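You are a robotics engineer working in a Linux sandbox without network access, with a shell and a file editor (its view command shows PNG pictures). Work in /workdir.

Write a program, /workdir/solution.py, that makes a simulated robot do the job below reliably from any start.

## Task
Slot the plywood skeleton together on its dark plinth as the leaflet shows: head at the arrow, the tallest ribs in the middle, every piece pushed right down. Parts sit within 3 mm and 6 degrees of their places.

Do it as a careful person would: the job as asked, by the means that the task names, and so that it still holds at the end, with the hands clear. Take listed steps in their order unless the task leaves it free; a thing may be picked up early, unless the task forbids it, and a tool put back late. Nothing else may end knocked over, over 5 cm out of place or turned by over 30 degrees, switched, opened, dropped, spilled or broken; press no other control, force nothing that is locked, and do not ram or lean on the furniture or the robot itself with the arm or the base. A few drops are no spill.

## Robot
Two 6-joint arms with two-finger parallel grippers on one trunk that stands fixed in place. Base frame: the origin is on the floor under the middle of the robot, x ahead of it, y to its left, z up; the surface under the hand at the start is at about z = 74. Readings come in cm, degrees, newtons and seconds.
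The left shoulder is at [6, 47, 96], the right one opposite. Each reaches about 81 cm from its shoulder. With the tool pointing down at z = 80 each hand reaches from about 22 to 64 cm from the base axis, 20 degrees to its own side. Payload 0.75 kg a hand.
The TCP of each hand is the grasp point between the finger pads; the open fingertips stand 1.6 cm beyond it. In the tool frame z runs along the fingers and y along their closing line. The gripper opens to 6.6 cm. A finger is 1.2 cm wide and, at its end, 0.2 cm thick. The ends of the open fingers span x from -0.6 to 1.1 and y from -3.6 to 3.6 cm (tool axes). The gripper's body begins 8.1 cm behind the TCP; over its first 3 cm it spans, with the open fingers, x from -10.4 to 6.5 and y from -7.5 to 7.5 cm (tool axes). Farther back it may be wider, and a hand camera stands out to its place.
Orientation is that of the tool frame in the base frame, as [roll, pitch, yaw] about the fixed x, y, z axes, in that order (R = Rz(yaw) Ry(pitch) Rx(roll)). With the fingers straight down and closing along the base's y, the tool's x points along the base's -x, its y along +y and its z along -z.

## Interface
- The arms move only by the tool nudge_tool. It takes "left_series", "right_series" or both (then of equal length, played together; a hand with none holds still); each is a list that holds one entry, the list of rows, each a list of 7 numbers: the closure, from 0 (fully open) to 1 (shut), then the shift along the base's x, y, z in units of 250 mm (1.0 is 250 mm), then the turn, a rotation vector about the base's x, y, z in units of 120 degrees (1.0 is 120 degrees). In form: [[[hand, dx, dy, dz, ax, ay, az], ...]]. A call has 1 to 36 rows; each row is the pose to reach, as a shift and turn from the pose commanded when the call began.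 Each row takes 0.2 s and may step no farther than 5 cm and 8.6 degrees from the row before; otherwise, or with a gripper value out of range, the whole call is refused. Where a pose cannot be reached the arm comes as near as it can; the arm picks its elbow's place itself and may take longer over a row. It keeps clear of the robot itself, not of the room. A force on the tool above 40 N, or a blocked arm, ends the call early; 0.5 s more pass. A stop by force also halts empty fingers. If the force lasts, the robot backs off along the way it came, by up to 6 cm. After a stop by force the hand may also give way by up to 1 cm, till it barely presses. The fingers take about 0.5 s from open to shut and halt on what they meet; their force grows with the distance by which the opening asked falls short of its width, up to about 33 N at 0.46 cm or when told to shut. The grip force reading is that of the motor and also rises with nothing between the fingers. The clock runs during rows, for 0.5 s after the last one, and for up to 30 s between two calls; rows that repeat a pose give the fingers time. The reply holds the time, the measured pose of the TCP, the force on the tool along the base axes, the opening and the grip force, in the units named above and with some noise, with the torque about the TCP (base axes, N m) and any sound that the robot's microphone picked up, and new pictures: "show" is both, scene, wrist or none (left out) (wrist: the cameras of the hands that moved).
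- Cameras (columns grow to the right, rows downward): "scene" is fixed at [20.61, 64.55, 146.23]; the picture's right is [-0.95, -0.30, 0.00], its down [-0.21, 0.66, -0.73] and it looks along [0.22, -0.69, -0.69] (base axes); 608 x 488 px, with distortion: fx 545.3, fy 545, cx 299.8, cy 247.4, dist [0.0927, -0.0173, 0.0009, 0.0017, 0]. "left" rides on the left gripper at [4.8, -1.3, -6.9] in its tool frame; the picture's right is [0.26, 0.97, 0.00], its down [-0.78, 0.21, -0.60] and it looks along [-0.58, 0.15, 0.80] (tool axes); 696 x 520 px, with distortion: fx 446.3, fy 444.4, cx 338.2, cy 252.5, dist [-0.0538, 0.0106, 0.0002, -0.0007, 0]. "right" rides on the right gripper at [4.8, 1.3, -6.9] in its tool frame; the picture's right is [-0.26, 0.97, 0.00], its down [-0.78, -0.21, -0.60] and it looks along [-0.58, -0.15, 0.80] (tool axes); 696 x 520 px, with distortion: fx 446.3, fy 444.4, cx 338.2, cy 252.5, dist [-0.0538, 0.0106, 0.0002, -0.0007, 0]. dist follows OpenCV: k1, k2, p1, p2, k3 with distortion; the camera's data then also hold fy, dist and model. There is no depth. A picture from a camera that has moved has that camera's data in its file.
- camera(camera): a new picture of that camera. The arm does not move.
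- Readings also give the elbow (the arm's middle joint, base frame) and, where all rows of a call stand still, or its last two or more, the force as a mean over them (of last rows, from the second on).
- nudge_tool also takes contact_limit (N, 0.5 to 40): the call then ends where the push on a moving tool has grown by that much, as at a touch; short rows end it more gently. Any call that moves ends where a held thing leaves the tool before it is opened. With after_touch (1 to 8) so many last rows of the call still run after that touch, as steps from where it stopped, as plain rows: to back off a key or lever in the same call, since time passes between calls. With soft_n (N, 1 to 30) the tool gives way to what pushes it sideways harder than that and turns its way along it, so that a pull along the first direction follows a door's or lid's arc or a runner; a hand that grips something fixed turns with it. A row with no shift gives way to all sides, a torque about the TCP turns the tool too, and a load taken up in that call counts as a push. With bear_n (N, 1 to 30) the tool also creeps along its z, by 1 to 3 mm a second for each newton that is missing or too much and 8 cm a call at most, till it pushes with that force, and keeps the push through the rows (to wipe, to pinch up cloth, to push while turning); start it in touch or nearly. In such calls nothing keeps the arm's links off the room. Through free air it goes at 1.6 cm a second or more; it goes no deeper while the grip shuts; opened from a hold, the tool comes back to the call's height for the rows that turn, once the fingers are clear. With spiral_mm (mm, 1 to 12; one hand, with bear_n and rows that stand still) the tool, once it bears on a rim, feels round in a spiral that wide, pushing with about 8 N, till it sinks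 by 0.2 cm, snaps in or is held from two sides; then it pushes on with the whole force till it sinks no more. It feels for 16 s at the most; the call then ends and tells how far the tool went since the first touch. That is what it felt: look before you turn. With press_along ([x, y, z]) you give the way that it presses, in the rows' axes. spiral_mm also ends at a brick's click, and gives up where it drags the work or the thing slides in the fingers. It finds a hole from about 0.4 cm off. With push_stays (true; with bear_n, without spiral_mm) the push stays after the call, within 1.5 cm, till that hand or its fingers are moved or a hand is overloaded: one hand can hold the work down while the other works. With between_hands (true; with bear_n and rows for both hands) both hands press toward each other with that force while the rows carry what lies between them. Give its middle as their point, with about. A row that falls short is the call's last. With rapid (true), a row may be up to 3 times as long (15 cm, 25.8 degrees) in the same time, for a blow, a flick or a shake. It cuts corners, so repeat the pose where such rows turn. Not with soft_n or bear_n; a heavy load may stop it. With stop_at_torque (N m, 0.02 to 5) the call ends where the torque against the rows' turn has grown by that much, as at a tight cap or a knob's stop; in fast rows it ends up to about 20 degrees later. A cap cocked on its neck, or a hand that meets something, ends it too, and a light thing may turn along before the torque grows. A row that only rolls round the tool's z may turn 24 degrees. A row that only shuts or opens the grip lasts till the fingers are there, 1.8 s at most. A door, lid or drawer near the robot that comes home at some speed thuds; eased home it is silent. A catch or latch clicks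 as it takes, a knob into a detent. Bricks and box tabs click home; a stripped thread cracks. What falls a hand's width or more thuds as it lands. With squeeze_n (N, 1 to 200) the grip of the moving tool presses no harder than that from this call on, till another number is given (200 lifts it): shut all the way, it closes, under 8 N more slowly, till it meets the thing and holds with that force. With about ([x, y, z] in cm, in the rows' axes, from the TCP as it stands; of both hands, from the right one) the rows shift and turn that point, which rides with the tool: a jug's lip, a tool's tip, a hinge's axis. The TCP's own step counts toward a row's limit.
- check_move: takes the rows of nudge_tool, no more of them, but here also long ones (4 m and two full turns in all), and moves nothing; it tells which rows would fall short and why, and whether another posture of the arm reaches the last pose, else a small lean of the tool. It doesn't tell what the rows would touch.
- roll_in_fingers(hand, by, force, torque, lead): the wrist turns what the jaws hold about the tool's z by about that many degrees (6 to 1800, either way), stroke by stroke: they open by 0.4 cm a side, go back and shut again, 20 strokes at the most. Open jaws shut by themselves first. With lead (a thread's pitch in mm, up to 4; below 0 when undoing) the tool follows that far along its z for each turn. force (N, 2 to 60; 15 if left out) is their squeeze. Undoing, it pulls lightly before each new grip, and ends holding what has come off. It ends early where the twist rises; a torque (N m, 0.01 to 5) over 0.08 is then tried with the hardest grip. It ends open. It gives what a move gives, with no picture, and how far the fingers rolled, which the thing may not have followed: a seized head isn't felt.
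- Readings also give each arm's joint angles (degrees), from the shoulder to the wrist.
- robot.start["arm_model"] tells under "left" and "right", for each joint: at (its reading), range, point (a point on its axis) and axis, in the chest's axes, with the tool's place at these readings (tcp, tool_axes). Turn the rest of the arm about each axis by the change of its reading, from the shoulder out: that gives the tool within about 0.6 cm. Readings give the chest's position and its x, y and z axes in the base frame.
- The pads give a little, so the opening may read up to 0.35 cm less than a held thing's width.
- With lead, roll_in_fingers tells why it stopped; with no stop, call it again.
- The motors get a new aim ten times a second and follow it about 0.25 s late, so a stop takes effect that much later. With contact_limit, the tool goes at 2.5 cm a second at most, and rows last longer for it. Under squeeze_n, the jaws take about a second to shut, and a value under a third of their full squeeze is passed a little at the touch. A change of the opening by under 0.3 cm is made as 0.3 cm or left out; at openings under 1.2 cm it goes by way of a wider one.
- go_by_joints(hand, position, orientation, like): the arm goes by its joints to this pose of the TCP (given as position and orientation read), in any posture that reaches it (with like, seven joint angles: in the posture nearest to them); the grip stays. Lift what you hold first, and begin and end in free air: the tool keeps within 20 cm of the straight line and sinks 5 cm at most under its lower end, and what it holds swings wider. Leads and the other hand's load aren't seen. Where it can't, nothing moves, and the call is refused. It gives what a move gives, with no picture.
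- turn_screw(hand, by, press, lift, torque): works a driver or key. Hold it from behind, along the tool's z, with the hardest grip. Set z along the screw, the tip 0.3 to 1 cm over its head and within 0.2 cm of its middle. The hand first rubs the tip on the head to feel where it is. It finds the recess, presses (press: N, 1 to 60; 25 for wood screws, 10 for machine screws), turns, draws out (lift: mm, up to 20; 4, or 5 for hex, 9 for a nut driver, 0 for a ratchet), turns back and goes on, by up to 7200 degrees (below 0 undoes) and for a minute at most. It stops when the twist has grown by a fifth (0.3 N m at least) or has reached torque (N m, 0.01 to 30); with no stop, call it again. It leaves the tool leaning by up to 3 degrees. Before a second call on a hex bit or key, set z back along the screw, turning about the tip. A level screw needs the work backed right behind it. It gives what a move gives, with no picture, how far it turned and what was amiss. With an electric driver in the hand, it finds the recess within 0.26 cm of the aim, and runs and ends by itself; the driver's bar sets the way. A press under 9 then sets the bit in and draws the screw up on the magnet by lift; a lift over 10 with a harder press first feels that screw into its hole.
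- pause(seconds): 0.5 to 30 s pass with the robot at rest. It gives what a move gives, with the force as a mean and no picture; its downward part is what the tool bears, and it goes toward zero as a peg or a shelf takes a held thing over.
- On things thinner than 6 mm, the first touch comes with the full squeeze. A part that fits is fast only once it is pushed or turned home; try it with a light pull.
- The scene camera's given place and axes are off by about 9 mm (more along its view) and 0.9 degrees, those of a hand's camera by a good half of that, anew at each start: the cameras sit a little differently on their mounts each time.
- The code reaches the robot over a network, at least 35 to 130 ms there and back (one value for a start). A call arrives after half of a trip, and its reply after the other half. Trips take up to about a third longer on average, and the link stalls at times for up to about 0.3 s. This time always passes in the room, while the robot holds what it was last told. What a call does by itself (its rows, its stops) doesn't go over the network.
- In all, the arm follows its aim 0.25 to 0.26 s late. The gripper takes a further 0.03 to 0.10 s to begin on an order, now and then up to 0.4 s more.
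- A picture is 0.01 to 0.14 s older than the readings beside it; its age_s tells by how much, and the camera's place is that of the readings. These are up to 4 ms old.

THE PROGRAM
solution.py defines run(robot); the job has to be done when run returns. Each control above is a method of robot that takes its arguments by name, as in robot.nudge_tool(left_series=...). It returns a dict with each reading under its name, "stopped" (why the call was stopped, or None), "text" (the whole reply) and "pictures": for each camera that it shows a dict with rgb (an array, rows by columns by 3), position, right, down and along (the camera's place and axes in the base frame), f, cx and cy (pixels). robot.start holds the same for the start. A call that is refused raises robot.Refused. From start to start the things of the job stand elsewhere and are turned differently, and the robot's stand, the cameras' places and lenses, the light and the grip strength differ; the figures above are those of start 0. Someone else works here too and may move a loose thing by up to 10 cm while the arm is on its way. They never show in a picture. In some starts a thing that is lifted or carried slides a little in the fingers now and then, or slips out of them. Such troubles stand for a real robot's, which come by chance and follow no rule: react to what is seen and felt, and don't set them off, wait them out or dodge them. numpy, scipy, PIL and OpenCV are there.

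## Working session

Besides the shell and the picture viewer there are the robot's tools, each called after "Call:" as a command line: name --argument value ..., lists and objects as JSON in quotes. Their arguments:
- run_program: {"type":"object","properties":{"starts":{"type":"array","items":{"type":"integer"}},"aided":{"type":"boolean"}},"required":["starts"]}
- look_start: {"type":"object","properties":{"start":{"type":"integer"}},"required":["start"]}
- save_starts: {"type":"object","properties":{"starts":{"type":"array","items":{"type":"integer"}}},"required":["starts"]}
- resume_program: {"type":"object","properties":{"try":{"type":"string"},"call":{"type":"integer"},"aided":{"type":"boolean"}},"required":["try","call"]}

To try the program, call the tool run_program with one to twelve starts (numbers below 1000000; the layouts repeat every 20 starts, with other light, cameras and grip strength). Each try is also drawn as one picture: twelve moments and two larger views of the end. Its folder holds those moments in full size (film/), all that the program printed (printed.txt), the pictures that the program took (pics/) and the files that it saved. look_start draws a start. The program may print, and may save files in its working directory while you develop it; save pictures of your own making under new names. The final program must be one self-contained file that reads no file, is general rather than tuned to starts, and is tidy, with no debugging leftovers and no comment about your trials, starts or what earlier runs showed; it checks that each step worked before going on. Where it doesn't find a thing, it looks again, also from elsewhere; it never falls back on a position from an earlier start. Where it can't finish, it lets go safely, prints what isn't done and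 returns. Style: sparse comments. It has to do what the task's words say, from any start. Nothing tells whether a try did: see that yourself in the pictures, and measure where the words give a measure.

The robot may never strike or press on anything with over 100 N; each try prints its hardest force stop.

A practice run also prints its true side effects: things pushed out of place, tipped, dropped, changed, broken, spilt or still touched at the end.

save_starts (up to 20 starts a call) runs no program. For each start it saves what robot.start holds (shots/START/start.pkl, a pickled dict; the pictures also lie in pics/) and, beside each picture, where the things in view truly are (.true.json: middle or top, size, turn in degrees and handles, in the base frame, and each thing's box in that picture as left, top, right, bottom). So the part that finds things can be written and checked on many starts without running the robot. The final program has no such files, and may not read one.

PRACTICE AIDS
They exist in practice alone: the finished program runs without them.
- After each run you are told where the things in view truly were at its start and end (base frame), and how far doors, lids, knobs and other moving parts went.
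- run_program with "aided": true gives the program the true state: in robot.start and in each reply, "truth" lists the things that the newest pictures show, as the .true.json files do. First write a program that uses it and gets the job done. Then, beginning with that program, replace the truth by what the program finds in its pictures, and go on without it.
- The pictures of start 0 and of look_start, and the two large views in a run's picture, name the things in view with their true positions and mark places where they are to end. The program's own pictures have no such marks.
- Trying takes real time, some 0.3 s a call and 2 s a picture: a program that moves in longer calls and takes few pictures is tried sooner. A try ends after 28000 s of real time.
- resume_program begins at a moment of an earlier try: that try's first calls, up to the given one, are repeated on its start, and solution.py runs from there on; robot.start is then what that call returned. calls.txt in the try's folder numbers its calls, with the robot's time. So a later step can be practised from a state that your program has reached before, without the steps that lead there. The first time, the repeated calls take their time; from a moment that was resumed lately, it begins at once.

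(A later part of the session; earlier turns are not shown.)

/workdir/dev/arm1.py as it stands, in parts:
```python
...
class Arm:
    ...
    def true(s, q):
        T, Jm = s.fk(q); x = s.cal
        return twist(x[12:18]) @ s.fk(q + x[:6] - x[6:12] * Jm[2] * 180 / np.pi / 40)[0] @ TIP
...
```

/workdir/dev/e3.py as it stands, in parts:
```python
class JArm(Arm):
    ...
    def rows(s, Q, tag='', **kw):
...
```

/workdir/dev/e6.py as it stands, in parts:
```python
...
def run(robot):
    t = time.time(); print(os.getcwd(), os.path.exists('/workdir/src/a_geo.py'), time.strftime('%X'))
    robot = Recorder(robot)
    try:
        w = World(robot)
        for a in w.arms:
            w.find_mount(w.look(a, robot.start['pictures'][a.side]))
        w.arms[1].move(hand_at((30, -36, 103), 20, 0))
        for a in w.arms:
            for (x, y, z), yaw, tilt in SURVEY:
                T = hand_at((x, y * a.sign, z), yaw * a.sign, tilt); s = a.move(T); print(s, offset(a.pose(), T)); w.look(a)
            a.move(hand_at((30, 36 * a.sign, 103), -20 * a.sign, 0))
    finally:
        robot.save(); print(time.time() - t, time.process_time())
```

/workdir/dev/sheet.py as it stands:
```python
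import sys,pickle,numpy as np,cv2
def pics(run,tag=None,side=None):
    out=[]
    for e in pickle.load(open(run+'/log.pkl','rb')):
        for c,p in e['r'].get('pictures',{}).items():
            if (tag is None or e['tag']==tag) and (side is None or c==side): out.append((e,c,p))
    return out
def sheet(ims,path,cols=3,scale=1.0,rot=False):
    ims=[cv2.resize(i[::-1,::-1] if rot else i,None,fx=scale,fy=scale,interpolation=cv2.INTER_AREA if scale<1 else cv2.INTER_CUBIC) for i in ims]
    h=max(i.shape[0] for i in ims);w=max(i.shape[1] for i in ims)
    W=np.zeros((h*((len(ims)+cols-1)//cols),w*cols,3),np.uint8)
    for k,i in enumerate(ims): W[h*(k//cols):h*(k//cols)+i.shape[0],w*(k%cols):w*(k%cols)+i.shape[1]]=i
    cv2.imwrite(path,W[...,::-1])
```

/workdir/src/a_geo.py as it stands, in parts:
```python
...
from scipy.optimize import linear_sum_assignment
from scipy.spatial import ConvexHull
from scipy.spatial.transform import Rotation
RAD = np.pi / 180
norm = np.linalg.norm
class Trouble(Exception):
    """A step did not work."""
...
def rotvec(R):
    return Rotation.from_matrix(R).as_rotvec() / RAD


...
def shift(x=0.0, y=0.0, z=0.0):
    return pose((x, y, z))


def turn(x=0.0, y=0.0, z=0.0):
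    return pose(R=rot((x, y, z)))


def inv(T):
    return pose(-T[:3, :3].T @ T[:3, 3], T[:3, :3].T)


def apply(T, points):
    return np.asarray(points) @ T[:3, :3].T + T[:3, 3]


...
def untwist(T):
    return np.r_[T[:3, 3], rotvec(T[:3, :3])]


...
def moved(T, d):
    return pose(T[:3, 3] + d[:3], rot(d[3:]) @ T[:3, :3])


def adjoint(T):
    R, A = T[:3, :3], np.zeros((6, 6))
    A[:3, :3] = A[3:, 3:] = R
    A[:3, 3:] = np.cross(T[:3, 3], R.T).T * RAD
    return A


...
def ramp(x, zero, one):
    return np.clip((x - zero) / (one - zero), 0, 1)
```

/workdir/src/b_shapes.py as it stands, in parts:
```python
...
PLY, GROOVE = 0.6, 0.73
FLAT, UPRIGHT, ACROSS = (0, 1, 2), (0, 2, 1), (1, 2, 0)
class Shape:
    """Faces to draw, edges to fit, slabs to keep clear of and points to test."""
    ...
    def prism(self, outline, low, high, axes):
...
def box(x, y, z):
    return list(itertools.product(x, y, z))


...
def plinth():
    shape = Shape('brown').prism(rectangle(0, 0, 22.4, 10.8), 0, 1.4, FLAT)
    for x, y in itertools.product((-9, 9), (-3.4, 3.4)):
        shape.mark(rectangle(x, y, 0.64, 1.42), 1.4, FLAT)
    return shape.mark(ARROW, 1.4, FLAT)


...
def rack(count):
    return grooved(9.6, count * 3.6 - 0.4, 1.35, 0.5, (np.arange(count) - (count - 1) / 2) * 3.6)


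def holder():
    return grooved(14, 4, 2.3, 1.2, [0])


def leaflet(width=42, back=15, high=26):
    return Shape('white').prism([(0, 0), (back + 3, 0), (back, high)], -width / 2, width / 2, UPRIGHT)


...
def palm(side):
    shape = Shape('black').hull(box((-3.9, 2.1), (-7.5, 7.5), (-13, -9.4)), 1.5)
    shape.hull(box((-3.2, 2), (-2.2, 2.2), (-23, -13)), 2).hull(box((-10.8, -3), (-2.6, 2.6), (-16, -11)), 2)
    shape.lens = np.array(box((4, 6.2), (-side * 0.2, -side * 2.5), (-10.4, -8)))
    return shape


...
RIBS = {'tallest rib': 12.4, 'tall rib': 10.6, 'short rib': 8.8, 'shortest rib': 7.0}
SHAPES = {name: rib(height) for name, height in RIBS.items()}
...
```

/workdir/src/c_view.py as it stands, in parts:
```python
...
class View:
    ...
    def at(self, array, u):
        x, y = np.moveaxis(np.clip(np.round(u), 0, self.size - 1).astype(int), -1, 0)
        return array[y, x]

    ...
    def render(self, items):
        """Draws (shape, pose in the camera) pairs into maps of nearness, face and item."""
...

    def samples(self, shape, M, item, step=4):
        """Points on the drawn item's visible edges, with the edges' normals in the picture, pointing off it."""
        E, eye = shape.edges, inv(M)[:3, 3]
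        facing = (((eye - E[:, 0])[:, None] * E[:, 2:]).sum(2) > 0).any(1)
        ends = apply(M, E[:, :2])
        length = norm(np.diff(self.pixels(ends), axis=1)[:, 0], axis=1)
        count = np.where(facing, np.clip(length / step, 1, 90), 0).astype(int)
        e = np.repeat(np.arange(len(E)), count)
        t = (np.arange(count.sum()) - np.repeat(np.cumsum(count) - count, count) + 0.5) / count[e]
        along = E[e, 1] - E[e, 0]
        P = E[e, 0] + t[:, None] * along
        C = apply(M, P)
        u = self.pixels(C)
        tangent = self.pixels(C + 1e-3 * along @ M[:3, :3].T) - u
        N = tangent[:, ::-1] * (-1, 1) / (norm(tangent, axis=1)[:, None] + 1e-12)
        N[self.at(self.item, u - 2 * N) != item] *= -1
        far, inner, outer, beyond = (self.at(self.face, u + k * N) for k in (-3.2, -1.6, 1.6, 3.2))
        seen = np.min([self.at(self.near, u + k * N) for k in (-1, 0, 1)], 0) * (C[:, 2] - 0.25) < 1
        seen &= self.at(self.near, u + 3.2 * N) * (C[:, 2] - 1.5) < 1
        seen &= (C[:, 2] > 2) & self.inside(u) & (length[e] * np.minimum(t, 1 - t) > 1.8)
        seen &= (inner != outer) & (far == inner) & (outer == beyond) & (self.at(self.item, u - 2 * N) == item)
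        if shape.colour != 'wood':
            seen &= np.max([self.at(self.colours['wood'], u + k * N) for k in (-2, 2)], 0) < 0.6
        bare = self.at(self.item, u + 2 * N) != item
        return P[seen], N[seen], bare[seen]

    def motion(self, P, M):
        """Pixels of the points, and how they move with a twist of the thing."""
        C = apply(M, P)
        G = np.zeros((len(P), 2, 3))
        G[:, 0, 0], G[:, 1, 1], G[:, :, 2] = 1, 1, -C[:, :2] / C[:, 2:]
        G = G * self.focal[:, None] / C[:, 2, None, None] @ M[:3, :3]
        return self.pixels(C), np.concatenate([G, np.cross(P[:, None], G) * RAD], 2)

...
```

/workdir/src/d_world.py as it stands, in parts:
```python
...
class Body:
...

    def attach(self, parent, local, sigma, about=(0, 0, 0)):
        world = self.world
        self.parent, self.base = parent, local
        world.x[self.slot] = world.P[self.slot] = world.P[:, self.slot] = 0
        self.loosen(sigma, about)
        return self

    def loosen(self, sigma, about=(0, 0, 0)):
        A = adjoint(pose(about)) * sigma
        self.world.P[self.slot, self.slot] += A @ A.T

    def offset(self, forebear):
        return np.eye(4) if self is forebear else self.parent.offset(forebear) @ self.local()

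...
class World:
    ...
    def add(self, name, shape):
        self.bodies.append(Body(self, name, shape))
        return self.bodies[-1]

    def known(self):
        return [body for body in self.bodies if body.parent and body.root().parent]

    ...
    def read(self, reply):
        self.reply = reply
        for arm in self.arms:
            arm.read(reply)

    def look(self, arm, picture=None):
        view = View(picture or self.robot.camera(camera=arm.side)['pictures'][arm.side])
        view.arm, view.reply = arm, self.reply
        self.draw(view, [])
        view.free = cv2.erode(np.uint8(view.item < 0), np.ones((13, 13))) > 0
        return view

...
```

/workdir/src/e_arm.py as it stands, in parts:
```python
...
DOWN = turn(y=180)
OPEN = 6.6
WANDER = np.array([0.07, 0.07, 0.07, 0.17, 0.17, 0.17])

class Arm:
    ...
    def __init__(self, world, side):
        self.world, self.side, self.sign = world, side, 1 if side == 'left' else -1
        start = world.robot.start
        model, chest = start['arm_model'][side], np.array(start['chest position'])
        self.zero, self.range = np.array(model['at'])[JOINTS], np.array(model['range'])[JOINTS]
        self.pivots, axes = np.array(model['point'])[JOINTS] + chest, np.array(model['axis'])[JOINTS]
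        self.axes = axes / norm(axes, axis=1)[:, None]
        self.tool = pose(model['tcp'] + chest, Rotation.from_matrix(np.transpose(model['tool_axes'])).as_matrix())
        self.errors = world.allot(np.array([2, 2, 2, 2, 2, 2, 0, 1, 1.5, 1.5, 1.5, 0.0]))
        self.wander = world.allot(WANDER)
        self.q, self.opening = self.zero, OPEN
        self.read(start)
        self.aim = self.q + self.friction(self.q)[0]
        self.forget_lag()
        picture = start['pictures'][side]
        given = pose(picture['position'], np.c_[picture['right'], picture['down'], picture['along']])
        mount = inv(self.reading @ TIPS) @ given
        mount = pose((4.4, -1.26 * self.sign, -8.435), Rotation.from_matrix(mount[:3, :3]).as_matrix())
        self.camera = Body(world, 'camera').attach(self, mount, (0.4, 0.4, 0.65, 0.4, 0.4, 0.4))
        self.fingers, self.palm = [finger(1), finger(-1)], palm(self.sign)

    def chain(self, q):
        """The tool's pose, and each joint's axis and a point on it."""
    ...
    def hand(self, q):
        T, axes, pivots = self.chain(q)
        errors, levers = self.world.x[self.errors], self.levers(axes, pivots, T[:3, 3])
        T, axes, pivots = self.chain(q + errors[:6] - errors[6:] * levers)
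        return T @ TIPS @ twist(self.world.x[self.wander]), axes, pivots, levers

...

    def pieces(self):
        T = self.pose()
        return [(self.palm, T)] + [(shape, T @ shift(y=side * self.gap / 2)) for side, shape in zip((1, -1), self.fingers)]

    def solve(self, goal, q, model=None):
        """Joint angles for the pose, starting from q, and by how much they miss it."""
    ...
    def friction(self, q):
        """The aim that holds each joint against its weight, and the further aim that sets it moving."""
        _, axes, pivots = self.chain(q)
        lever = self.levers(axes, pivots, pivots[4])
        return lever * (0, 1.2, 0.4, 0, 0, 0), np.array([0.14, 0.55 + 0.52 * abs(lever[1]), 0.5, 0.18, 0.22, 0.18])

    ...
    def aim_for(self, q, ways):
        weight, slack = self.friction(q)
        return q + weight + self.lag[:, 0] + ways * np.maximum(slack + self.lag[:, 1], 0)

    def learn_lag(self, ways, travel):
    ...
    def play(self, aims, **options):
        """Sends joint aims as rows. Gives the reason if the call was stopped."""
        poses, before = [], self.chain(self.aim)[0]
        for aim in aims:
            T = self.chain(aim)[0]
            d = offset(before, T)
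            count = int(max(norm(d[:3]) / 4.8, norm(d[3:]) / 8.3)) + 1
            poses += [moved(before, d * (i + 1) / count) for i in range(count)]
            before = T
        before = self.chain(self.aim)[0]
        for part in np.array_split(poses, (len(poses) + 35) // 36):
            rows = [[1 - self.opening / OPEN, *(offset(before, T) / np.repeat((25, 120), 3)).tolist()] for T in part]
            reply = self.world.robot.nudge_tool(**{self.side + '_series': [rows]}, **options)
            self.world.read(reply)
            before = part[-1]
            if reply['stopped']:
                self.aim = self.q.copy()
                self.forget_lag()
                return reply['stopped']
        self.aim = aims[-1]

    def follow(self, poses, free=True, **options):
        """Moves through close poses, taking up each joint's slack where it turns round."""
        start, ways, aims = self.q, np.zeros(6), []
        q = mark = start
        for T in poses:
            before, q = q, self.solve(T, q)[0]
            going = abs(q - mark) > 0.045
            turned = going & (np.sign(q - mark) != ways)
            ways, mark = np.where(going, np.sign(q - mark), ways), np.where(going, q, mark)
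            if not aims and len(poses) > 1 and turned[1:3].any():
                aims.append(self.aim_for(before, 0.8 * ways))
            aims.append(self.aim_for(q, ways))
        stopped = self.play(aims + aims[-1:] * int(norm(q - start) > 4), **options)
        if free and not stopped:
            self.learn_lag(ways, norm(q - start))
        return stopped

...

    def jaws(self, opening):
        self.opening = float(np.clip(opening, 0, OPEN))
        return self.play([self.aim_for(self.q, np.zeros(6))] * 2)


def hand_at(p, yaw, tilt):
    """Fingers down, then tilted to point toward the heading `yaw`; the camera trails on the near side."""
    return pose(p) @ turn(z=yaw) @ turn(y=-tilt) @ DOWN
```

View /workdir/tmp/a.png

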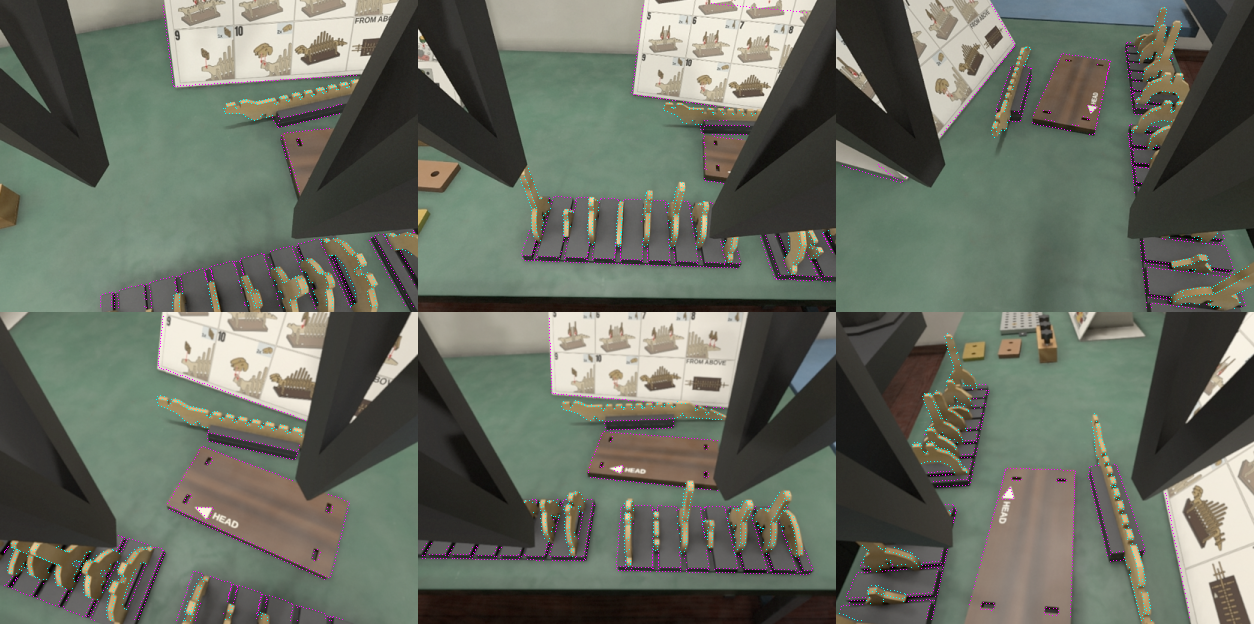

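```bash
cd /workdir
python - <<'E'
s=open('src/a_geo.py').read()
s=s.replace("from scipy.spatial import ConvexHull","from scipy.spatial import ConvexHull, cKDTree")
s=s.replace('''def apply(T, points):''','''def about(point, T):
    return pose(point) @ T @ inv(pose(point))


def raised(T, height):
    return shift(z=height) @ T


def apply(T, points):''')
open('src/a_geo.py','w').write(s)

s=open('src/b_shapes.py').read()
s=s.replace('''def leaflet(width=42, back=15, high=26):
    return Shape('white').prism([(0, 0), (back + 3, 0), (back, high)], -width / 2, width / 2, UPRIGHT)''','''def leaflet():
    return Shape('white').prism([(0, 0), (20, 0), (17, 29.5)], -21, 21, UPRIGHT)''')
s=s.replace('''    shape.lens = np.array(box((4, 6.2), (-side * 0.2, -side * 2.5), (-10.4, -8)))
''','''    lens = box(np.linspace(4, 6.2, 4), np.linspace(-0.2, -2.5, 4) * side, np.linspace(-10.4, -8, 3))
    shape.points = np.r_[shape.points, lens]
''')
open('src/b_shapes.py','w').write(s)

s=open('src/c_view.py').read()
s=s.replace('''        if shape.colour != 'wood':
            seen &= np.max([self.at(self.colours['wood'], u + k * N) for k in (-2, 2)], 0) < 0.6
''','''        if shape.colour != 'wood' and real:
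            seen &= np.max([self.at(self.colours['wood'], u + k * N) for k in (-2, 2)], 0) < 0.6
''').replace("def samples(self, shape, M, item, step=4):","def samples(self, shape, M, item, step=4, real=True):")
open('src/c_view.py','w').write(s)

s=open('src/d_world.py').read()
s=s.replace("def attach(self, parent, local, sigma, about=(0, 0, 0)):","def attach(self, parent, local, sigma, pivot=(0, 0, 0)):").replace("self.loosen(sigma, about)","self.loosen(sigma, pivot)")
s=s.replace('''    def loosen(self, sigma, about=(0, 0, 0)):
        A = adjoint(pose(about)) * sigma''','''    def loosen(self, sigma, pivot=(0, 0, 0)):
        A = adjoint(pose(pivot)) * sigma''')
s=s.replace("        view.arm, view.reply = arm, self.reply\n","        view.arm, view.reply, arm.view = arm, self.reply, view\n")
open('src/d_world.py','w').write(s)

s=open('src/e_arm.py').read()
a=s.index('    def follow(self');b=s.index('    def jaws(self')
s=s[:a]+'''    def glide(self, path, free=True, **options):
        """Moves through close joint angles, taking up each joint's slack where it turns round."""
        start = before = mark = self.q
        ways, aims = np.zeros(6), []
        for q in path:
            going = abs(q - mark) > 0.045
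            turned = going & (np.sign(q - mark) != ways)
            ways, mark = np.where(going, np.sign(q - mark), ways), np.where(going, q, mark)
            if not aims and len(path) > 1 and turned[1:3].any():
                aims.append(self.aim_for(before, 0.8 * ways))
            aims.append(self.aim_for(q, ways))
            before = q
        self.play(aims + aims[-1:] * int(norm(before - start) > 4), **options)
        if free:
            self.learn_lag(ways, norm(before - start))

    def line(self, goal, step):
        """Joint angles along the straight way to the goal."""
        here, path = self.pose(), [self.q]
        d = offset(here, goal)
        count = max(int(max(norm(d[:3]), norm(d[3:]) / 3) / step + 0.99), 1)
        for t in np.arange(1, count + 1) / count:
            path.append(self.solve(moved(here, d * t), path[-1])[0])
        return path[1:]

    def move(self, goal, step=1.0, free=True, **options):
        self.glide(self.line(goal, step), free, **options)

    def miss(self, goal, point=(0, 0, 0)):
        return norm(offset(self.pose() @ pose(point), goal @ pose(point)) * (1, 1, 0.4, 0.06, 0.06, 0.06))

    def settle(self, goal, within, point=(0, 0, 0), tries=5, free=True):
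        """Moves until that point of the hand is within the distance of its goal."""
        for _ in range(tries):
            if self.miss(goal, point) < within:
                break
            self.move(goal, free=free)

'''+s[b:]
s=s.replace("        return self.play([self.aim_for(self.q, np.zeros(6))] * 2)","        self.play([self.aim_for(self.q, np.zeros(6))] * 2)")
s=s.replace('''        """Sends joint aims as rows. Gives the reason if the call was stopped."""''','''        """Sends joint aims as rows."""''')
s=s.replace("                return reply['stopped']\n","                raise Trouble(f'the {self.side} arm was stopped: {reply[\"stopped\"]}')\n")
s=s.replace('''    def pieces(self):
        T = self.pose()
        return [(self.palm, T)] + [(shape, T @ shift(y=side * self.gap / 2)) for side, shape in zip((1, -1), self.fingers)]
''','''    def pieces(self, T=None, gap=None):
        T, gap = self.pose() if T is None else T, self.gap if gap is None else gap
        return [(self.palm, T)] + [(shape, T @ shift(y=side * gap / 2)) for side, shape in zip((1, -1), self.fingers)]

    def load(self):
        return next((body for body in self.world.bodies if body.parent is self), None)

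    def cloud(self, gap=None):
        """Points on the hand and on what it holds, in the hand's frame."""
        items = self.pieces(np.eye(4), gap) + [(body.shape, body.local()) for body in [self.load()] if body]
        return np.vstack([apply(T, shape.points) for shape, T in items])

    def stretch(self, T):
        return norm(apply(T, WRIST) - self.pivots[1])

    def reach(self, T, seed=None):
        """Joint angles that reach the pose with something to spare, or None."""
        if not 22 < self.stretch(T) < LONGEST + 2.5:
            return None
        q, miss = self.solve(T, self.home if seed is None else seed)
        pivots = self.chain(q)[2]
        spare = min((q - self.range[:, 0]).min(), (self.range[:, 1] - q).min(), q[4] - 12)
        return q if miss < 0.1 and spare > 4 and norm(pivots[4] - pivots[1]) < LONGEST else None
''')
s=s.replace("OPEN = 6.6\n","WRIST = (-0.39, 0, -21.5)\nOPEN, LONGEST = 6.6, 59.3\n")
s=s.replace("        self.aim = self.q + self.friction(self.q)[0]\n","        self.home, self.aim = self.q, self.q + self.friction(self.q)[0]\n")
open('src/e_arm.py','w').write(s)
E
cat > src/g_room.py <<'E'
# ---------------------------------------------------------------- ways through the room

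class Room:
    """What an arm has to keep clear of."""

    def __init__(self, arm, without=(), more=(), alone=False):
        world, other = arm.world, arm.world.other(arm)
        things = [(body.shape, body.pose()) for body in world.known() if body.parent is not arm and body not in without]
        things += more
        self.things = [(shape, inv(T)) for shape, T in things]
        corners = [apply(T, np.vstack([face for face, _ in shape.faces])) for shape, T in things]
        self.boxes = np.array([(c.min(0), c.max(0)) for c in corners]).reshape(-1, 2, 3)
        self.floor = world.table.pose()[2, 3]
        self.top = max([c[:, 2].max() for c, (shape, _) in zip(corners, things) if shape.colour == 'wood'], default=90)
        self.other = None if alone else cKDTree(apply(other.pose(), other.cloud()))

    def clearance(self, points, within=4.0):
        least = min(within, points[:, 2].min() - self.floor)
        near = ((self.boxes[:, 0] < points.max(0) + least) & (self.boxes[:, 1] > points.min(0) - least)).all(1)
        for i in np.flatnonzero(near):
            low, high = self.boxes[i]
            close = points[((points > low - max(least, 0)) & (points < high + max(least, 0))).all(1)]
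            if len(close):
                least = min(least, self.things[i][0].distance(apply(self.things[i][1], close), max(least, 0.01)))
        if self.other:
            least = min(least, self.other.query(points[::2], distance_upper_bound=within + 2)[0].min() - 2)
        return least


def within_reach(arm, T):
    """The pose, drawn toward the shoulder if it lies too far out."""
    way = apply(T, WRIST) - arm.pivots[1]
    far = np.sqrt(max((LONGEST - 1.5) ** 2 - way[2] ** 2, 100))
    return pose(way * (1, 1, 0) * min(far / norm(way[:2]) - 1, 0)) @ T


def routes(arm, goal, room, cloud):
    """Lists of poses to pass on the way, the likelier ones first."""
    here, random = arm.pose(), np.random.default_rng(0)
    if norm(offset(here, goal) * (1, 1, 0.3, 0.2, 0.2, 0.2)) < 8:
        yield []

    def climb(T, level):
        height = max(level - apply(T, cloud)[:, 2].min(), 0)
        return [within_reach(arm, raised(T, h)) for h in (min(height, 3), height)]

    for level in room.top + np.array([2.5, -1.5, 6, -5]):
        yield climb(here, level) + climb(goal, level)[::-1]
    for _ in range(60):
        level, aside = room.top + random.uniform(-4, 8), pose(random.normal((-6, 8 * arm.sign, 0), (7, 7, 0)))
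        ends = [climb(T, level) for T in (here, goal)]
        middle = [within_reach(arm, aside @ end[1]) for end in ends]
        yield ends[0][:random.integers(3)] + middle + ends[1][:random.integers(3)][::-1]


def paced(arm, vias, end, room, cloud, margins):
    """Rows of joint angles through the vias, shorter where things are near; None if the way is not free."""
    corners = [arm.q]
    for T in vias:
        corners.append(arm.solve(T, corners[-1] if len(corners) <= (len(vias) + 1) // 2 else end)[0])
    corners.append(end)
    marks = np.array([apply(arm.hand(q)[0], box((0, 6), (0, 6), (0, -20))) for q in corners])
    lengths = np.maximum(norm(np.diff(marks, axis=0), axis=2).max(1), abs(np.diff(corners, axis=0)).max(1) / 2.2)
    along = np.r_[0, np.cumsum(lengths + 1e-6)]
    path, s, step = [], 0, 0.8
    while s < along[-1]:
        s = min(s + step, along[-1])
        path.append(np.array([np.interp(s, along, angles) for angles in np.transpose(corners)]))
        free = room.clearance(apply(arm.hand(path[-1])[0], cloud))
        if free < min(1.8, margins[0] - 0.25 + 0.1 * s, margins[1] - 0.25 + 0.1 * (along[-1] - s)):
            return None
        step = min(np.clip(free, 0.8, 3.4), step + 0.7, 0.8 + 0.4 * (along[-1] - s))
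    return path


def travel(arm, goal):
    end = arm.reach(goal)
    if end is None:
        raise Trouble(f'the {arm.side} arm cannot reach there')
    room, cloud = Room(arm), arm.cloud()
    margins = [room.clearance(apply(T, cloud)) for T in (arm.pose(), goal)]
    for vias in routes(arm, goal, room, cloud):
        path = paced(arm, vias, end, room, cloud, margins)
        if path:
            return arm.glide(path)
    raise Trouble(f'the {arm.side} arm finds no free way')


def park(arm):
    goal = hand_at((30, 34 * arm.sign, 103), -25 * arm.sign, 5)
    if arm.miss(goal) > 3:
        travel(arm, goal)


def make_way(arm, poses):
    """Sends the other arm off if it stands near the way through these poses."""
    other, cloud = arm.world.other(arm), arm.cloud()[::3]
    there = cKDTree(apply(other.pose(), other.cloud()))
    poses = [arm.pose(), *poses]
    passed = [moved(A, offset(A, B) * t) for A, B in zip(poses, poses[1:]) for t in np.linspace(0.25, 1, 4)]
    if min(there.query(apply(raised(T, h), cloud))[0].min() for T in passed for h in (0, 8)) < 5:
        park(other)


def looking_at(arm, point, yaw, dip, distance):
    """The hand's pose that shows the point a little below the open fingers."""
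    camera = pose(point) @ turn(z=yaw) @ turn(y=90 + dip) @ shift(z=-distance) @ turn(y=-7) @ turn(z=90)
    return camera @ inv(arm.camera.local())


def vantage(arm, point, subjects, keep_off=(), unlike=()):
    """A free pose from which the camera measures the subjects well about that point."""
    world, other = arm.world, arm.world.other(arm)
    room, cloud, scene = Room(arm), arm.cloud(), world.known()
    if len(keep_off):
        room.other = cKDTree(np.vstack([apply(T, other.cloud()) for T in (other.pose(), *keep_off)]))
    ground = room.boxes[[shape.colour != 'white' for shape, _ in room.things], :, 1]
    way = np.array(point) - arm.pivots[1]
    ahead, options = np.arctan2(way[1], way[0]) / RAD, []
    for aside, dip in itertools.product((0, -20, 20, -40, 40, -60, 60), (28, 42, 58)):
        for distance in (15, 18, 22, 27, 33):
            T = looking_at(arm, point, ahead + aside, dip, distance)
            P = apply(T, cloud)
            unknown = (P[:, 1] < ground.min()) | (P[:, 1] > ground.max()) | (P[:, 0] < 16)
            if P[unknown, 2].min(initial=999) > room.floor + 13 and P[:, 0].min() > 8 and \
                    room.clearance(P, 2.6) > 2.5 and arm.reach(T) is not None:
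                options.append(T)
                break

    def doubt(T):
        to_camera, view, total = inv(T @ arm.camera.local()), arm.view, 0
        items = [(body.shape, body.pose()) for body in scene] + arm.pieces(T) + other.pieces()
        view.render([(shape, to_camera @ M) for shape, M in items])
        for group in subjects:
            information = np.diag(np.repeat((1.0, 0.05), 3))
            for body in group:
                M = to_camera @ body.pose()
                P, N, _ = view.samples(body.shape, M, scene.index(body), real=False)
                if len(P) >= 20:
                    G = (view.motion(apply(body.pose(), P) - point, to_camera @ pose(point))[1] * N[..., None]).sum(1)
                    information += G.T @ G / max(1, len(P) / 80)
            total += np.sqrt(np.diag(np.linalg.inv(information)) @ (1, 1, 1, 0.003, 0.003, 0.003))
        return total * (1 + 3 * any(norm(offset(T, old)[3:]) < 25 for old in unlike))

    if not options:
        raise Trouble(f'the {arm.side} camera finds no place to look from')
    return min(options, key=doubt)


E
cat > src/h_plan.py <<'E'
# ---------------------------------------------------------------- places and grips

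class Place:
    """Where a piece is to sit on a base. It first meets something `lead` above that, near its point `seat`."""

    def __init__(self, name, base, nominal, seat, lead, supports=()):
        self.name, self.base, self.nominal, self.lead, self.supports = name, base, nominal, lead, supports
        self.seat, self.part = np.array([0, 0, seat]), None

    def pose(self):
        shifts = []
        for support in self.supports:
            joint = apply(inv(support.nominal) @ self.nominal, self.seat) * (1, 0, 1)
            shifts.append(apply(support.part.local(), joint) - apply(support.nominal, joint))
        return self.base.pose() @ pose(np.mean(shifts or [np.zeros(3)], 0)) @ self.nominal

    def error(self, part):
        return untwist(about(-self.seat, inv(self.pose()) @ part.pose()))


def leaflet_steps(base):
    def across(name, x, z, seat, lead, supports=()):
        return Place(name, base, shift(x, 0, z) @ turn(z=90), seat, lead, supports)

    legs = [across('pair of legs', x, 0.5, 0, 0.9) for x in (-9, 9)]
    spine = [Place('backbone', base, shift(z=5), 1, 2.6, legs)]
    ribs = [[across(name, way * x, 4, 3.6, 2.8, spine) for way in (-1, 1)] for name, x in zip(RIBS, (1, 3, 5, 7))]
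    tails = [across('tail bone', x, z, 1.5, 2.8, spine) for x, z in ((11.6, 5.2), (14, 4.2))]
    neck = [across('neck crosspiece', -13.4, 7.2, 1.4, 2.4, spine)]
    skulls = [Place('skull half', base, shift(-13.4, y, 7.6), 1.4, 2.4, neck) for y in (-1.4, 1.4)]
    return [legs, spine, *ribs, tails, neck, skulls]


def groove_places(part, rack):
    """The rack's grooves that are free for the piece."""
    taken = [body.local()[1, 3] for body in part.world.bodies if body.parent is rack and body is not part]
    middle = (part.shape.outline[:, 0].max() + part.shape.outline[:, 0].min()) / 2
    return [Place(part.name, rack, shift(0, y, rack.shape.floor) @ turn(z=yaw) @ shift(-middle), 0,
                  rack.shape.top - rack.shape.floor)
            for y in rack.shape.grooves if all(abs(y - other) > 1 for other in taken) for yaw in (0, 180)]


# Spots to grip, in the piece's plane: x, z, the width across its edges (0: by its faces) and a cost.
SPOTS = {name: [(0, height - 1.5, 1.35, 0), (0, height - 1.3, 0, 0.8), (0, 4.6, 0, 0.8), (1.5, 3.6, 0, 1.2)]
         for name, height in RIBS.items()}
SPOTS.update({'pair of legs': [(0, 4.2, 0, 0), (1.8, 4.2, 0, 0.6)],
              'backbone': [(x, 1.3, 0, (x / 6) ** 2) for x in (0, 2, -2, 4, -4, 6, -6)],
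              'tail bone': [(0.1, 3.1, 0, 0.5), (1.2, 1.25, 0, 0.3)],
              'neck crosspiece': [(0, 1.4, 5, 0), (1.5, 1, 0, 0.8)],
              'skull half': [(-0.4, 2.6, 0, 0), (-1.4, 2.5, 0, 0.3), (-2.9, 1.9, 0, 0.8)]})


class Grip:
    def __init__(self, local, width, cost):
        self.local, self.cost = local, cost
        self.by_edges, self.width = width > 0, width or PLY
        self.opening = min(self.width + 1.3, OPEN)


def grips(name):
    symmetric = name not in ('backbone', 'skull half')
    leans = (0, 5, -5, 10, -10, 15, -15) if name == 'backbone' else (0,)
    for (x, z, width, cost), yaw, tilt, lean in itertools.product(SPOTS[name], (0, 180), range(0, 61, 5), leans):
        for side in (1, -1) if symmetric and x else (1,):
            local = hand_at((side * x, 0, z), yaw + 90 * (width > 0), tilt) @ turn(x=lean)
            yield Grip(local, width, cost + (tilt / 45) ** 2 + (lean / 7) ** 2)


class Move:
    """One arm takes a piece with a grip and brings it to a place, perhaps turned round."""

    def __init__(self, arm, part, grip, place, flip, cost):
        self.arm, self.part, self.grip, self.place, self.flip, self.cost = arm, part, grip, place, flip, cost


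def best_move(arm, part, start, places, limit=9.0):
    """The cheapest way for the arm to bring the piece from the start pose to one of the places."""
    flips = [np.eye(4)] + [turn(z=180)] * (part.name not in ('backbone', 'skull half'))
    targets = [(place, flip, place.pose() @ flip) for place in places for flip in flips]
    options = []
    for grip in grips(part.name):
        first = [raised(start @ grip.local, h) for h in (0, 2.5)]
        far = max(map(arm.stretch, first))
        for place, flip, target in targets if far < LONGEST + 2 else ():
            second = [raised(target @ grip.local, h) for h in (0, place.lead + 1.2)]
            stretch = max(far, *map(arm.stretch, second))
            way = second[0][:3, 3] - arm.pivots[1]
            twisted = [norm(rotvec(T[:3, :3] @ hand_at(way, np.arctan2(way[1], way[0]) / RAD, 20)[:3, :3].T))
                       for T in (first[0], second[0])]
            if stretch < LONGEST + 2:
                cost = grip.cost + ramp(stretch, 54, 62) ** 2 * 1.5 + (max(twisted) / 130) ** 2
                options.append((Move(arm, part, grip, place, flip, cost), first + second))
    room, best, seen = Room(arm, [part], [(part.shape, start)], True), None, {}
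    empty = Room(arm, [part], alone=True)
    for move, poses in sorted(options, key=lambda option: option[0].cost):
        if move.cost > (best.cost if best else limit):
            break
        cloud = np.vstack([apply(T, shape.points) for shape, T in arm.pieces(np.eye(4), move.grip.opening)])
        if move.grip not in seen:
            free = min(room.clearance(apply(T, cloud), 0.6) for T in poses[:2])
            seen[move.grip] = free if free > 0.2 and all(arm.reach(T) is not None for T in poses[:2]) else -1
        free = seen[move.grip]
        if free > 0.2:
            free = min(free, *(empty.clearance(apply(T, cloud), 0.6) for T in poses[2:]))
        move.cost += 3 * (0.6 - free)
        if free > 0.1 and move.cost < (best.cost if best else limit) and all(arm.reach(T) is not None for T in poses[2:]):
            best = move
    return best


def plan(world, parts, places, racks):
    """The moves that bring one of the pieces to one of the places, by way of a free groove if need be."""
    def direct(part, start):
        return [move for move in (best_move(arm, part, start, places) for arm in world.arms) if move]

    plans = [[move] for part in parts for move in direct(part, part.pose())]
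    for part in parts if min([moves[0].cost for moves in plans], default=9) > 3.5 else ():
        grooves = [groove for rack in racks for groove in groove_places(part, rack)]
        for groove in sorted(grooves, key=lambda groove: abs(groove.pose()[1, 3]))[:6]:
            for last in direct(part, groove.pose()):
                first = best_move(world.other(last.arm), part, part.pose(), [groove])
                plans += [[first, last]] if first else []
    if not plans:
        raise Trouble(f'no arm can bring the {places[0].name} to its place')
    return min(plans, key=lambda moves: sum(move.cost + 1 for move in moves))


E
cat > tmp/t5.py <<'E'
exec(open('/workdir/dev/lib.py').read())
import json
def truthworld(n):
    st=pickle.load(open(f'/workdir/shots/{n}/start.pkl','rb'))
    class Rb: start=st
    w=World(Rb);T={}
    for f in glob.glob(f'/workdir/shots/{n}/pics/*.true.json'):
        d=json.load(open(f))
        for t in (d if isinstance(d,list) else d.get('things',d.get('truth'))): T[(t['name'],tuple(t['centre']))]=t
    return w,list(T.values())
if __name__=='__main__':
    w,T=truthworld(5)
    for t in T:print({k:v for k,v in t.items() if k not in('box',)})
    print(w.arms[0].range,w.arms[0].pivots,w.arms[0].home,len(w.arms[0].cloud()))
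E
python tmp/t5.py | cut -c1-170
```

```text
{'name': 'dark plinth', 'centre': [43.5, -4.3, 74.7], 'size': [22.4, 10.8, 1.4], 'yaw': -87.0, 'tilt': 0, 'foot_top_z': [74.0, 75.4]}
{'name': 'pair of legs', 'centre': [44.1, 11.9, 78.0], 'size': [0.6, 9.4, 7.1], 'yaw': -70.0, 'tilt': 0, 'foot_top_z': [74.5, 81.6]}
{'name': 'pair of legs', 'centre': [28.4, -6.4, 78.0], 'size': [0.6, 9.4, 7.1], 'yaw': -95.0, 'tilt': 0, 'foot_top_z': [74.5, 81.6]}
{'name': 'backbone', 'centre': [55.5, -0.1, 77.0], 'size': [33.2, 0.6, 5.5], 'yaw': -88.0, 'tilt': 0, 'foot_top_z': [74.3, 79.8]}
{'name': 'shortest rib', 'centre': [37.9, 28.8, 78.0], 'size': [0.6, 5.6, 7.0], 'yaw': -70.0, 'tilt': 0, 'foot_top_z': [74.5, 81.5]}
{'name': 'short rib', 'centre': [27.1, -20.8, 78.9], 'size': [0.6, 5.6, 8.8], 'yaw': -95.0, 'tilt': 0, 'foot_top_z': [74.5, 83.3]}
{'name': 'tall rib', 'centre': [41.6, 18.7, 79.8], 'size': [0.6, 5.6, 10.6], 'yaw': -70.0, 'tilt': 0, 'foot_top_z': [74.5, 85.1]}
{'name': 'tallest rib', 'centre': [35.5, 35.6, 80.7], 'size': [0.6, 5.6, 12.4], 'yaw': -70.0, 'tilt': 0, 'foot_top_z': [74.5, 86.9]}
{'name': 'tallest rib', 'centre': [27.8, -13.6, 80.7], 'size': [0.6, 5.6, 12.4], 'yaw': -95.0, 'tilt': 0, 'foot_top_z': [74.5, 86.9]}
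{'name': 'tall rib', 'centre': [26.8, -24.4, 79.8], 'size': [0.6, 5.6, 10.6], 'yaw': -95.0, 'tilt': 0, 'foot_top_z': [74.5, 85.1]}
{'name': 'short rib', 'centre': [40.4, 22.1, 78.9], 'size': [0.6, 5.6, 8.8], 'yaw': -70.0, 'tilt': 0, 'foot_top_z': [74.5, 83.3]}
{'name': 'shortest rib', 'centre': [42.8, 15.3, 78.0], 'size': [0.6, 5.6, 7.0], 'yaw': -70.0, 'tilt': 0, 'foot_top_z': [74.5, 81.5]}
{'name': 'tail bone', 'centre': [36.7, 32.2, 76.5], 'size': [0.6, 4.2, 4.1], 'yaw': -70.0, 'tilt': 0, 'foot_top_z': [74.5, 78.6]}
{'name': 'tail bone', 'centre': [27.4, -17.2, 76.5], 'size': [0.6, 4.2, 4.1], 'yaw': -95.0, 'tilt': 0, 'foot_top_z': [74.5, 78.6]}
{'name': 'neck crosspiece', 'centre': [28.1, -10.0, 75.9], 'size': [0.6, 5.0, 2.8], 'yaw': -95.0, 'tilt': 0, 'foot_top_z': [74.5, 77.3]}
{'name': 'skull half', 'centre': [39.1, 25.4, 76.3], 'size': [6.5, 0.6, 3.6], 'yaw': 20.0, 'tilt': 0, 'foot_top_z': [74.5, 78.1]}
[[-175.  175.]
 [-104.   70.]
 [   2.  178.]
 [-175.  175.]
 [-105.  126.]
 [-175.  175.]] [[  5.99  47.    91.2 ]
 [  5.99  47.    96.  ]
 [ 13.18  40.9  125.1 ]
 [ 28.32  28.06 122.66]
 [ 35.88  21.64 121.44]
 [ 35.8   21.72 110.97]] [40.29  6.7  90.31 -0.02 83.59 40.25] 658
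```

```bash
cd /workdir && cat > dev/synth.py <<'E'
exec(open('/workdir/dev/lib.py').read())
import json
ORDER=[['pair of legs','shortest rib','tall rib','short rib','skull half','shortest rib','tail bone','tallest rib'],['pair of legs','neck crosspiece','tallest rib','tail bone','short rib','tall rib','skull half']]
def synth(n):
    class Rb: start=pickle.load(open(f'/workdir/shots/{n}/start.pkl','rb'))
    w=World(Rb);T={}
    for f in glob.glob(f'/workdir/shots/{n}/pics/*.true.json'):
        d=json.load(open(f))
        for t in (d if isinstance(d,list) else d.get('things',d.get('truth'))): T[(t['name'],tuple(t['centre']))]=t
    T=list(T.values());get=lambda n:[t for t in T if t['name']==n];Z=np.full(6,.01)
    on=lambda t,yaw:shift(*t['centre'][:2])@turn(z=yaw)
    t=get('dark plinth')[0];pl=w.add('plinth',plinth()).attach(w.table,on(t,t['yaw']),Z)
    t=get('backbone')[0];ho=w.add('holder',holder()).attach(w.table,on(t,t['yaw'])@shift(-1.2),Z);parts=[w.add('backbone',SHAPES['backbone']).attach(ho,shift(z=1.2),Z)]
    w.add('leaflet',leaflet()).attach(w.table,ho.local()@shift(0,4.5)@turn(z=90),Z)
    racks=[]
    for t,names,s in zip(sorted(get('pair of legs'),key=lambda t:-t['centre'][1]),ORDER,(1,-1)):
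        r=w.add('rack',rack(len(names))).attach(w.table,on(t,t['yaw']+90)@shift(0,s*(len(names)-1)*1.8),Z);racks.append(r)
        for nm,y in zip(names,r.shape.grooves[::s]): parts.append(w.add(nm,SHAPES[nm]).attach(r,shift(1.15*(nm=='skull half'),y,.5),Z))
    for a in w.arms: w.look(a,Rb.start['pictures'][a.side])
    return w,pl,racks,parts
def show(m):
    L=m.grip.local;return '%s%s(%.0f,%.0f)t%.0f%s=%.1f'%(m.arm.side[0].upper(),'e' if m.grip.by_edges else 'f',L[0,3],L[2,3],np.arccos(-L[2,2])/RAD,'l%.0f'%(np.arcsin(L[1,2])/RAD) if abs(L[1,2])>.01 and not m.grip.by_edges else '',m.cost)
if __name__=='__main__':
  for n in map(int,sys.argv[1:]):
    w,pl,racks,parts=synth(n);out=[];t0=time.time()
    for step in leaflet_steps(pl):
        while free:=[p for p in step if not p.part]:
            if free[0].name=='tail bone':free=free[:1]
            cand=[p for p in parts if p.name==free[0].name and p.parent is not pl]
            try: ms=plan(w,cand,free,racks)
            except Trouble as e: out.append('FAIL');m=Move(None,cand[0],None,free[0],None,0)
            else: out.append('>'.join(map(show,ms)));m=ms[-1]
            m.place.part=m.part.attach(pl,m.place.nominal,np.full(6,.01))
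    print(n,'%.0fs'%(time.time()-t0),' '.join(out),flush=True)
E
(python dev/synth.py 0 1 2 3 4 5 6 7 8 9 > tmp/o1.txt 2>&1 &  python dev/synth.py 10 11 12 13 14 15 16 17 18 19 > tmp/o2.txt 2>&1; wait); cat tmp/o1.txt tmp/o2.txt
```

```text
0 11s Rf(0,4)t0=0.1 Lf(0,4)t20=0.4 FAIL Re(0,11)t20=0.3 Le(0,11)t40=1.5 Re(0,9)t15=0.2 Re(0,9)t25=0.5 Re(0,7)t10=0.2 Re(0,7)t30=0.6 Re(0,6)t10=1.3 Le(0,6)t20=2.1 Rf(-1,1)t15=1.6 FAIL Le(0,1)t25=1.7 Lf(-3,2)t10=1.0 Rf(-0,3)t5=0.3>Lf(-3,2)t15=1.2
1 11s Rf(0,4)t0=0.1 Rf(0,4)t20=0.4 FAIL Re(0,11)t5=0.2 Le(0,11)t40=1.0 Re(0,9)t0=0.2 Re(0,9)t10=0.2 Re(0,7)t0=0.2 Re(0,7)t15=0.2 Re(0,6)t0=1.2 Le(0,6)t20=1.6 Rf(-1,1)t15=1.6 FAIL Re(0,1)t25=1.4 Lf(-1,2)t0=0.8 Rf(-1,2)t25=3.1
2 10s Rf(0,4)t10=0.1 Lf(0,4)t25=0.8 FAIL Re(0,11)t35=1.0 Le(0,11)t45=1.7 Re(0,9)t30=0.7 Re(0,9)t40=1.2 Re(0,7)t25=0.6 Re(0,7)t40=2.4 Re(0,6)t15=1.6 Lf(-2,4)t30=3.4 Rf(-1,1)t15=1.6 FAIL Re(0,1)t0=0.3>Le(0,1)t15=1.0 Lf(-3,2)t10=1.1 Rf(-0,3)t5=0.2>Lf(-3,2)t20=1.2
3 12s Lf(0,4)t0=0.2 Rf(0,4)t10=0.2 FAIL Le(0,11)t10=0.1 Le(0,11)t20=0.4 Le(0,9)t5=0.1 Re(0,9)t25=0.6 Le(0,7)t0=0.1 Re(0,7)t20=0.4 Le(0,6)t0=1.2 Le(0,6)t10=2.0 Rf(-1,1)t15=1.6 FAIL Le(0,1)t5=0.6 Lf(-1,2)t0=0.8 Rf(-0,3)t0=0.3>Lf(-1,2)t0=0.8
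4 11s Lf(0,4)t0=0.1 Lf(0,4)t20=0.5 FAIL Le(0,11)t15=0.3 Le(0,11)t15=0.4 Le(0,9)t10=0.3 Le(0,9)t40=1.1 Le(0,7)t5=0.2 Le(0,7)t30=0.7 Le(0,6)t0=1.3 Le(0,6)t10=2.1 Lf(-1,1)t20=2.4 FAIL Le(0,1)t0=0.5 Lf(-1,2)t0=0.9 Rf(-0,3)t5=0.2>Lf(-1,2)t0=1.0
5 10s Rf(0,4)t0=0.2 Lf(0,4)t10=0.3 FAIL Re(0,11)t15=0.3 Le(0,11)t30=0.7 Re(0,9)t10=0.2 Le(0,9)t25=0.5 Re(0,7)t5=0.2 Le(0,7)t20=0.3 Le(0,6)t15=1.3 Le(0,6)t10=1.2>Re(0,6)t0=1.2 Rf(-1,1)t15=1.6 FAIL Le(0,1)t15=1.0 Lf(-1,2)t0=0.9 Rf(-1,2)t35=3.4
6 10s Rf(0,4)t5=0.1 Lf(0,4)t20=0.4 FAIL Re(0,11)t25=0.7 Le(0,11)t40=1.1 Re(0,9)t20=0.5 Re(0,9)t30=0.9 Re(0,7)t15=0.4 Le(0,7)t30=0.7 Re(0,6)t10=1.4 Le(0,6)t20=1.7 Rf(-1,1)t15=1.6 FAIL Le(0,1)t25=1.7 Lf(-1,2)t0=0.8 Rf(-0,3)t5=0.3>Lf(-1,2)t5=1.0
7 8s Lf(0,4)t5=0.1 Lf(0,4)t25=0.6 Lf(-4,1)t0=2.4 Le(0,11)t10=0.2 Le(0,11)t20=0.4 Le(0,9)t5=0.2 Re(0,9)t25=0.4 Le(0,7)t0=0.2 Re(0,7)t20=0.3 Le(0,6)t0=1.2 Le(0,6)t10=2.1 Rf(-1,1)t15=1.7 FAIL Le(0,1)t5=0.7 Lf(-1,2)t0=0.8 Rf(-0,3)t0=0.3>Lf(-1,2)t0=0.9
8 19s Lf(0,4)t0=0.1 Rf(0,4)t10=0.3 FAIL Le(0,11)t15=0.3 Le(0,11)t15=0.3 Le(0,9)t10=0.2 Re(0,9)t25=0.6 Le(0,7)t5=0.2 Re(0,7)t20=0.4 Le(0,6)t0=1.3 Lf(0,6)t0=1.1>Re(0,6)t15=1.4 Rf(-1,1)t15=1.7 FAIL Le(0,1)t0=0.4 Lf(-1,2)t0=0.8 Rf(-0,3)t0=0.2>Lf(-1,2)t0=0.9
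9 13s Rf(0,4)t0=0.1 Rf(0,4)t20=0.5 FAIL Re(0,11)t5=0.2 Re(0,11)t60=2.5 Re(0,9)t0=0.2 Re(0,9)t15=0.3 Re(0,7)t0=0.2 Re(0,7)t25=0.5 Re(0,6)t5=1.3 Lf(0,6)t0=1.0>Re(0,6)t5=1.8 Rf(-1,1)t15=1.6 FAIL Re(0,1)t25=1.5 Lf(-3,2)t30=1.6 Rf(-1,2)t30=3.3
10 12s Rf(0,4)t0=0.1 Rf(0,4)t45=1.7 FAIL Re(0,11)t20=0.4 Re(0,11)t40=1.3 Re(0,9)t15=0.3 Re(0,9)t25=0.6 Re(0,7)t10=0.2 Re(0,7)t30=0.7 Re(0,6)t5=1.2 Lf(-2,4)t30=3.3 Rf(-1,1)t15=1.6 FAIL Re(0,1)t0=0.2>Le(0,1)t15=1.1 Lf(-3,2)t15=1.1 Rf(-0,3)t0=0.2>Lf(-3,2)t20=1.3
11 13s Rf(0,4)t0=0.1 Rf(0,4)t20=0.4 FAIL Re(0,11)t10=0.3 Re(0,11)t50=1.8 Re(0,9)t5=0.3 Re(0,9)t15=0.4 Re(0,7)t5=0.3 Re(0,7)t20=0.4 Re(0,6)t0=1.3 Lf(0,6)t0=1.0>Re(0,6)t5=1.9 Rf(-1,1)t15=1.6 FAIL Re(0,1)t25=1.6 Lf(-3,2)t15=1.1 Rf(-1,2)t30=3.3
12 15s Rf(0,4)t0=0.1 Lf(0,4)t0=0.2 FAIL Le(0,11)t20=0.3 Re(0,11)t25=0.5 Le(0,9)t15=0.2 Re(0,9)t20=0.4 Le(0,7)t10=0.2 Re(0,7)t15=0.3 Le(0,6)t5=1.2 Lf(0,6)t0=1.0>Re(0,6)t10=1.3 Rf(-1,1)t15=1.6 FAIL Le(0,1)t20=1.1 Lf(-1,2)t0=0.7 Rf(-0,3)t0=0.3>Lf(-1,2)t0=0.7
13 12s Lf(0,4)t0=0.1 Rf(0,4)t25=0.7 FAIL Le(0,11)t20=0.5 Le(0,11)t25=0.6 Le(0,9)t15=0.4 Re(0,9)t40=1.0 Le(0,7)t10=0.3 Re(0,7)t35=0.8 Le(0,6)t5=1.3 Lf(-2,4)t30=3.2 Rf(-1,1)t15=1.8 FAIL Le(0,1)t5=0.6 Lf(-1,2)t0=0.9 Rf(-0,3)t5=0.3>Lf(-1,2)t0=0.9
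14 9s Rf(0,4)t5=0.1 Lf(0,4)t20=0.3 FAIL Re(0,11)t25=0.5 Le(0,11)t40=1.2 Re(0,9)t20=0.4 Re(0,9)t35=0.8 Re(0,7)t15=0.3 Le(0,7)t30=0.7 Le(0,6)t20=1.8 Re(0,6)t20=1.8 Rf(-1,1)t15=1.6 FAIL Le(0,1)t30=1.9 Lf(-1,2)t0=0.9 Rf(-0,3)t15=0.7>Lf(-3,2)t10=1.0
15 12s Rf(0,4)t0=0.1 Rf(0,4)t30=1.0 FAIL Re(0,11)t15=0.3 Le(0,11)t45=1.7 Re(0,9)t10=0.2 Re(0,9)t20=0.5 Re(0,7)t5=0.2 Re(0,7)t25=0.5 Re(0,6)t0=1.3 Lf(-2,4)t30=3.4 Rf(-1,1)t15=1.6 FAIL Le(0,1)t30=2.0 Lf(-3,2)t10=1.1 Rf(-0,3)t5=0.2>Lf(-3,2)t20=1.2
16 13s Rf(0,4)t0=0.2 Lf(0,4)t10=0.2 FAIL Re(0,11)t10=0.2 Le(0,11)t30=1.0 Re(0,9)t5=0.1 Re(0,9)t30=0.6 Re(0,7)t0=0.1 Le(0,7)t25=0.5 Re(0,6)t15=1.5 Le(0,6)t15=1.5 Rf(-1,1)t15=1.7 FAIL Le(0,1)t10=0.8 Lf(-1,2)t0=0.8 Rf(-0,3)t0=0.3>Lf(-1,2)t5=1.0
17 13s Lf(0,4)t0=0.1 Rf(0,4)t20=0.5 FAIL Le(0,11)t25=0.5 Re(0,11)t25=0.5 Re(0,9)t20=0.3 Le(0,9)t20=0.3 Re(0,7)t15=0.2 Le(0,7)t15=0.2 Le(0,6)t10=1.3 Re(0,6)t20=1.7 Rf(-1,1)t15=1.6 FAIL Le(0,1)t0=0.5 Lf(-1,2)t0=0.8 Rf(-0,3)t0=0.3>Lf(-1,2)t0=0.8
18 14s Lf(0,4)t5=0.1 Rf(0,4)t25=0.9 FAIL Re(0,11)t30=0.8 Le(0,11)t30=0.8 Re(0,9)t25=0.6 Le(0,9)t25=0.6 Re(0,7)t20=0.4 Le(0,7)t20=0.5 Le(0,6)t10=1.5 Lf(0,5)t0=1.0>Re(0,6)t15=1.4 Rf(-1,1)t15=1.7 FAIL Le(0,1)t5=0.6 Lf(-1,2)t0=0.9 Rf(-0,3)t5=0.2>Lf(-1,2)t0=1.0
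19 16s Rf(0,4)t0=0.1 Rf(0,4)t20=0.5 FAIL Re(0,11)t10=0.2 Le(0,11)t30=0.7 Re(0,9)t5=0.2 Re(0,9)t15=0.3 Re(0,7)t0=0.2 Le(0,7)t20=0.3 Re(0,6)t0=1.3 Le(0,6)t15=1.3 Lf(0,3)t0=0.8>Rf(-1,1)t15=1.6 FAIL Re(0,1)t25=1.7 Lf(-1,2)t0=0.8 Rf(-0,3)t0=0.2>Lf(-1,2)t0=0.8
```

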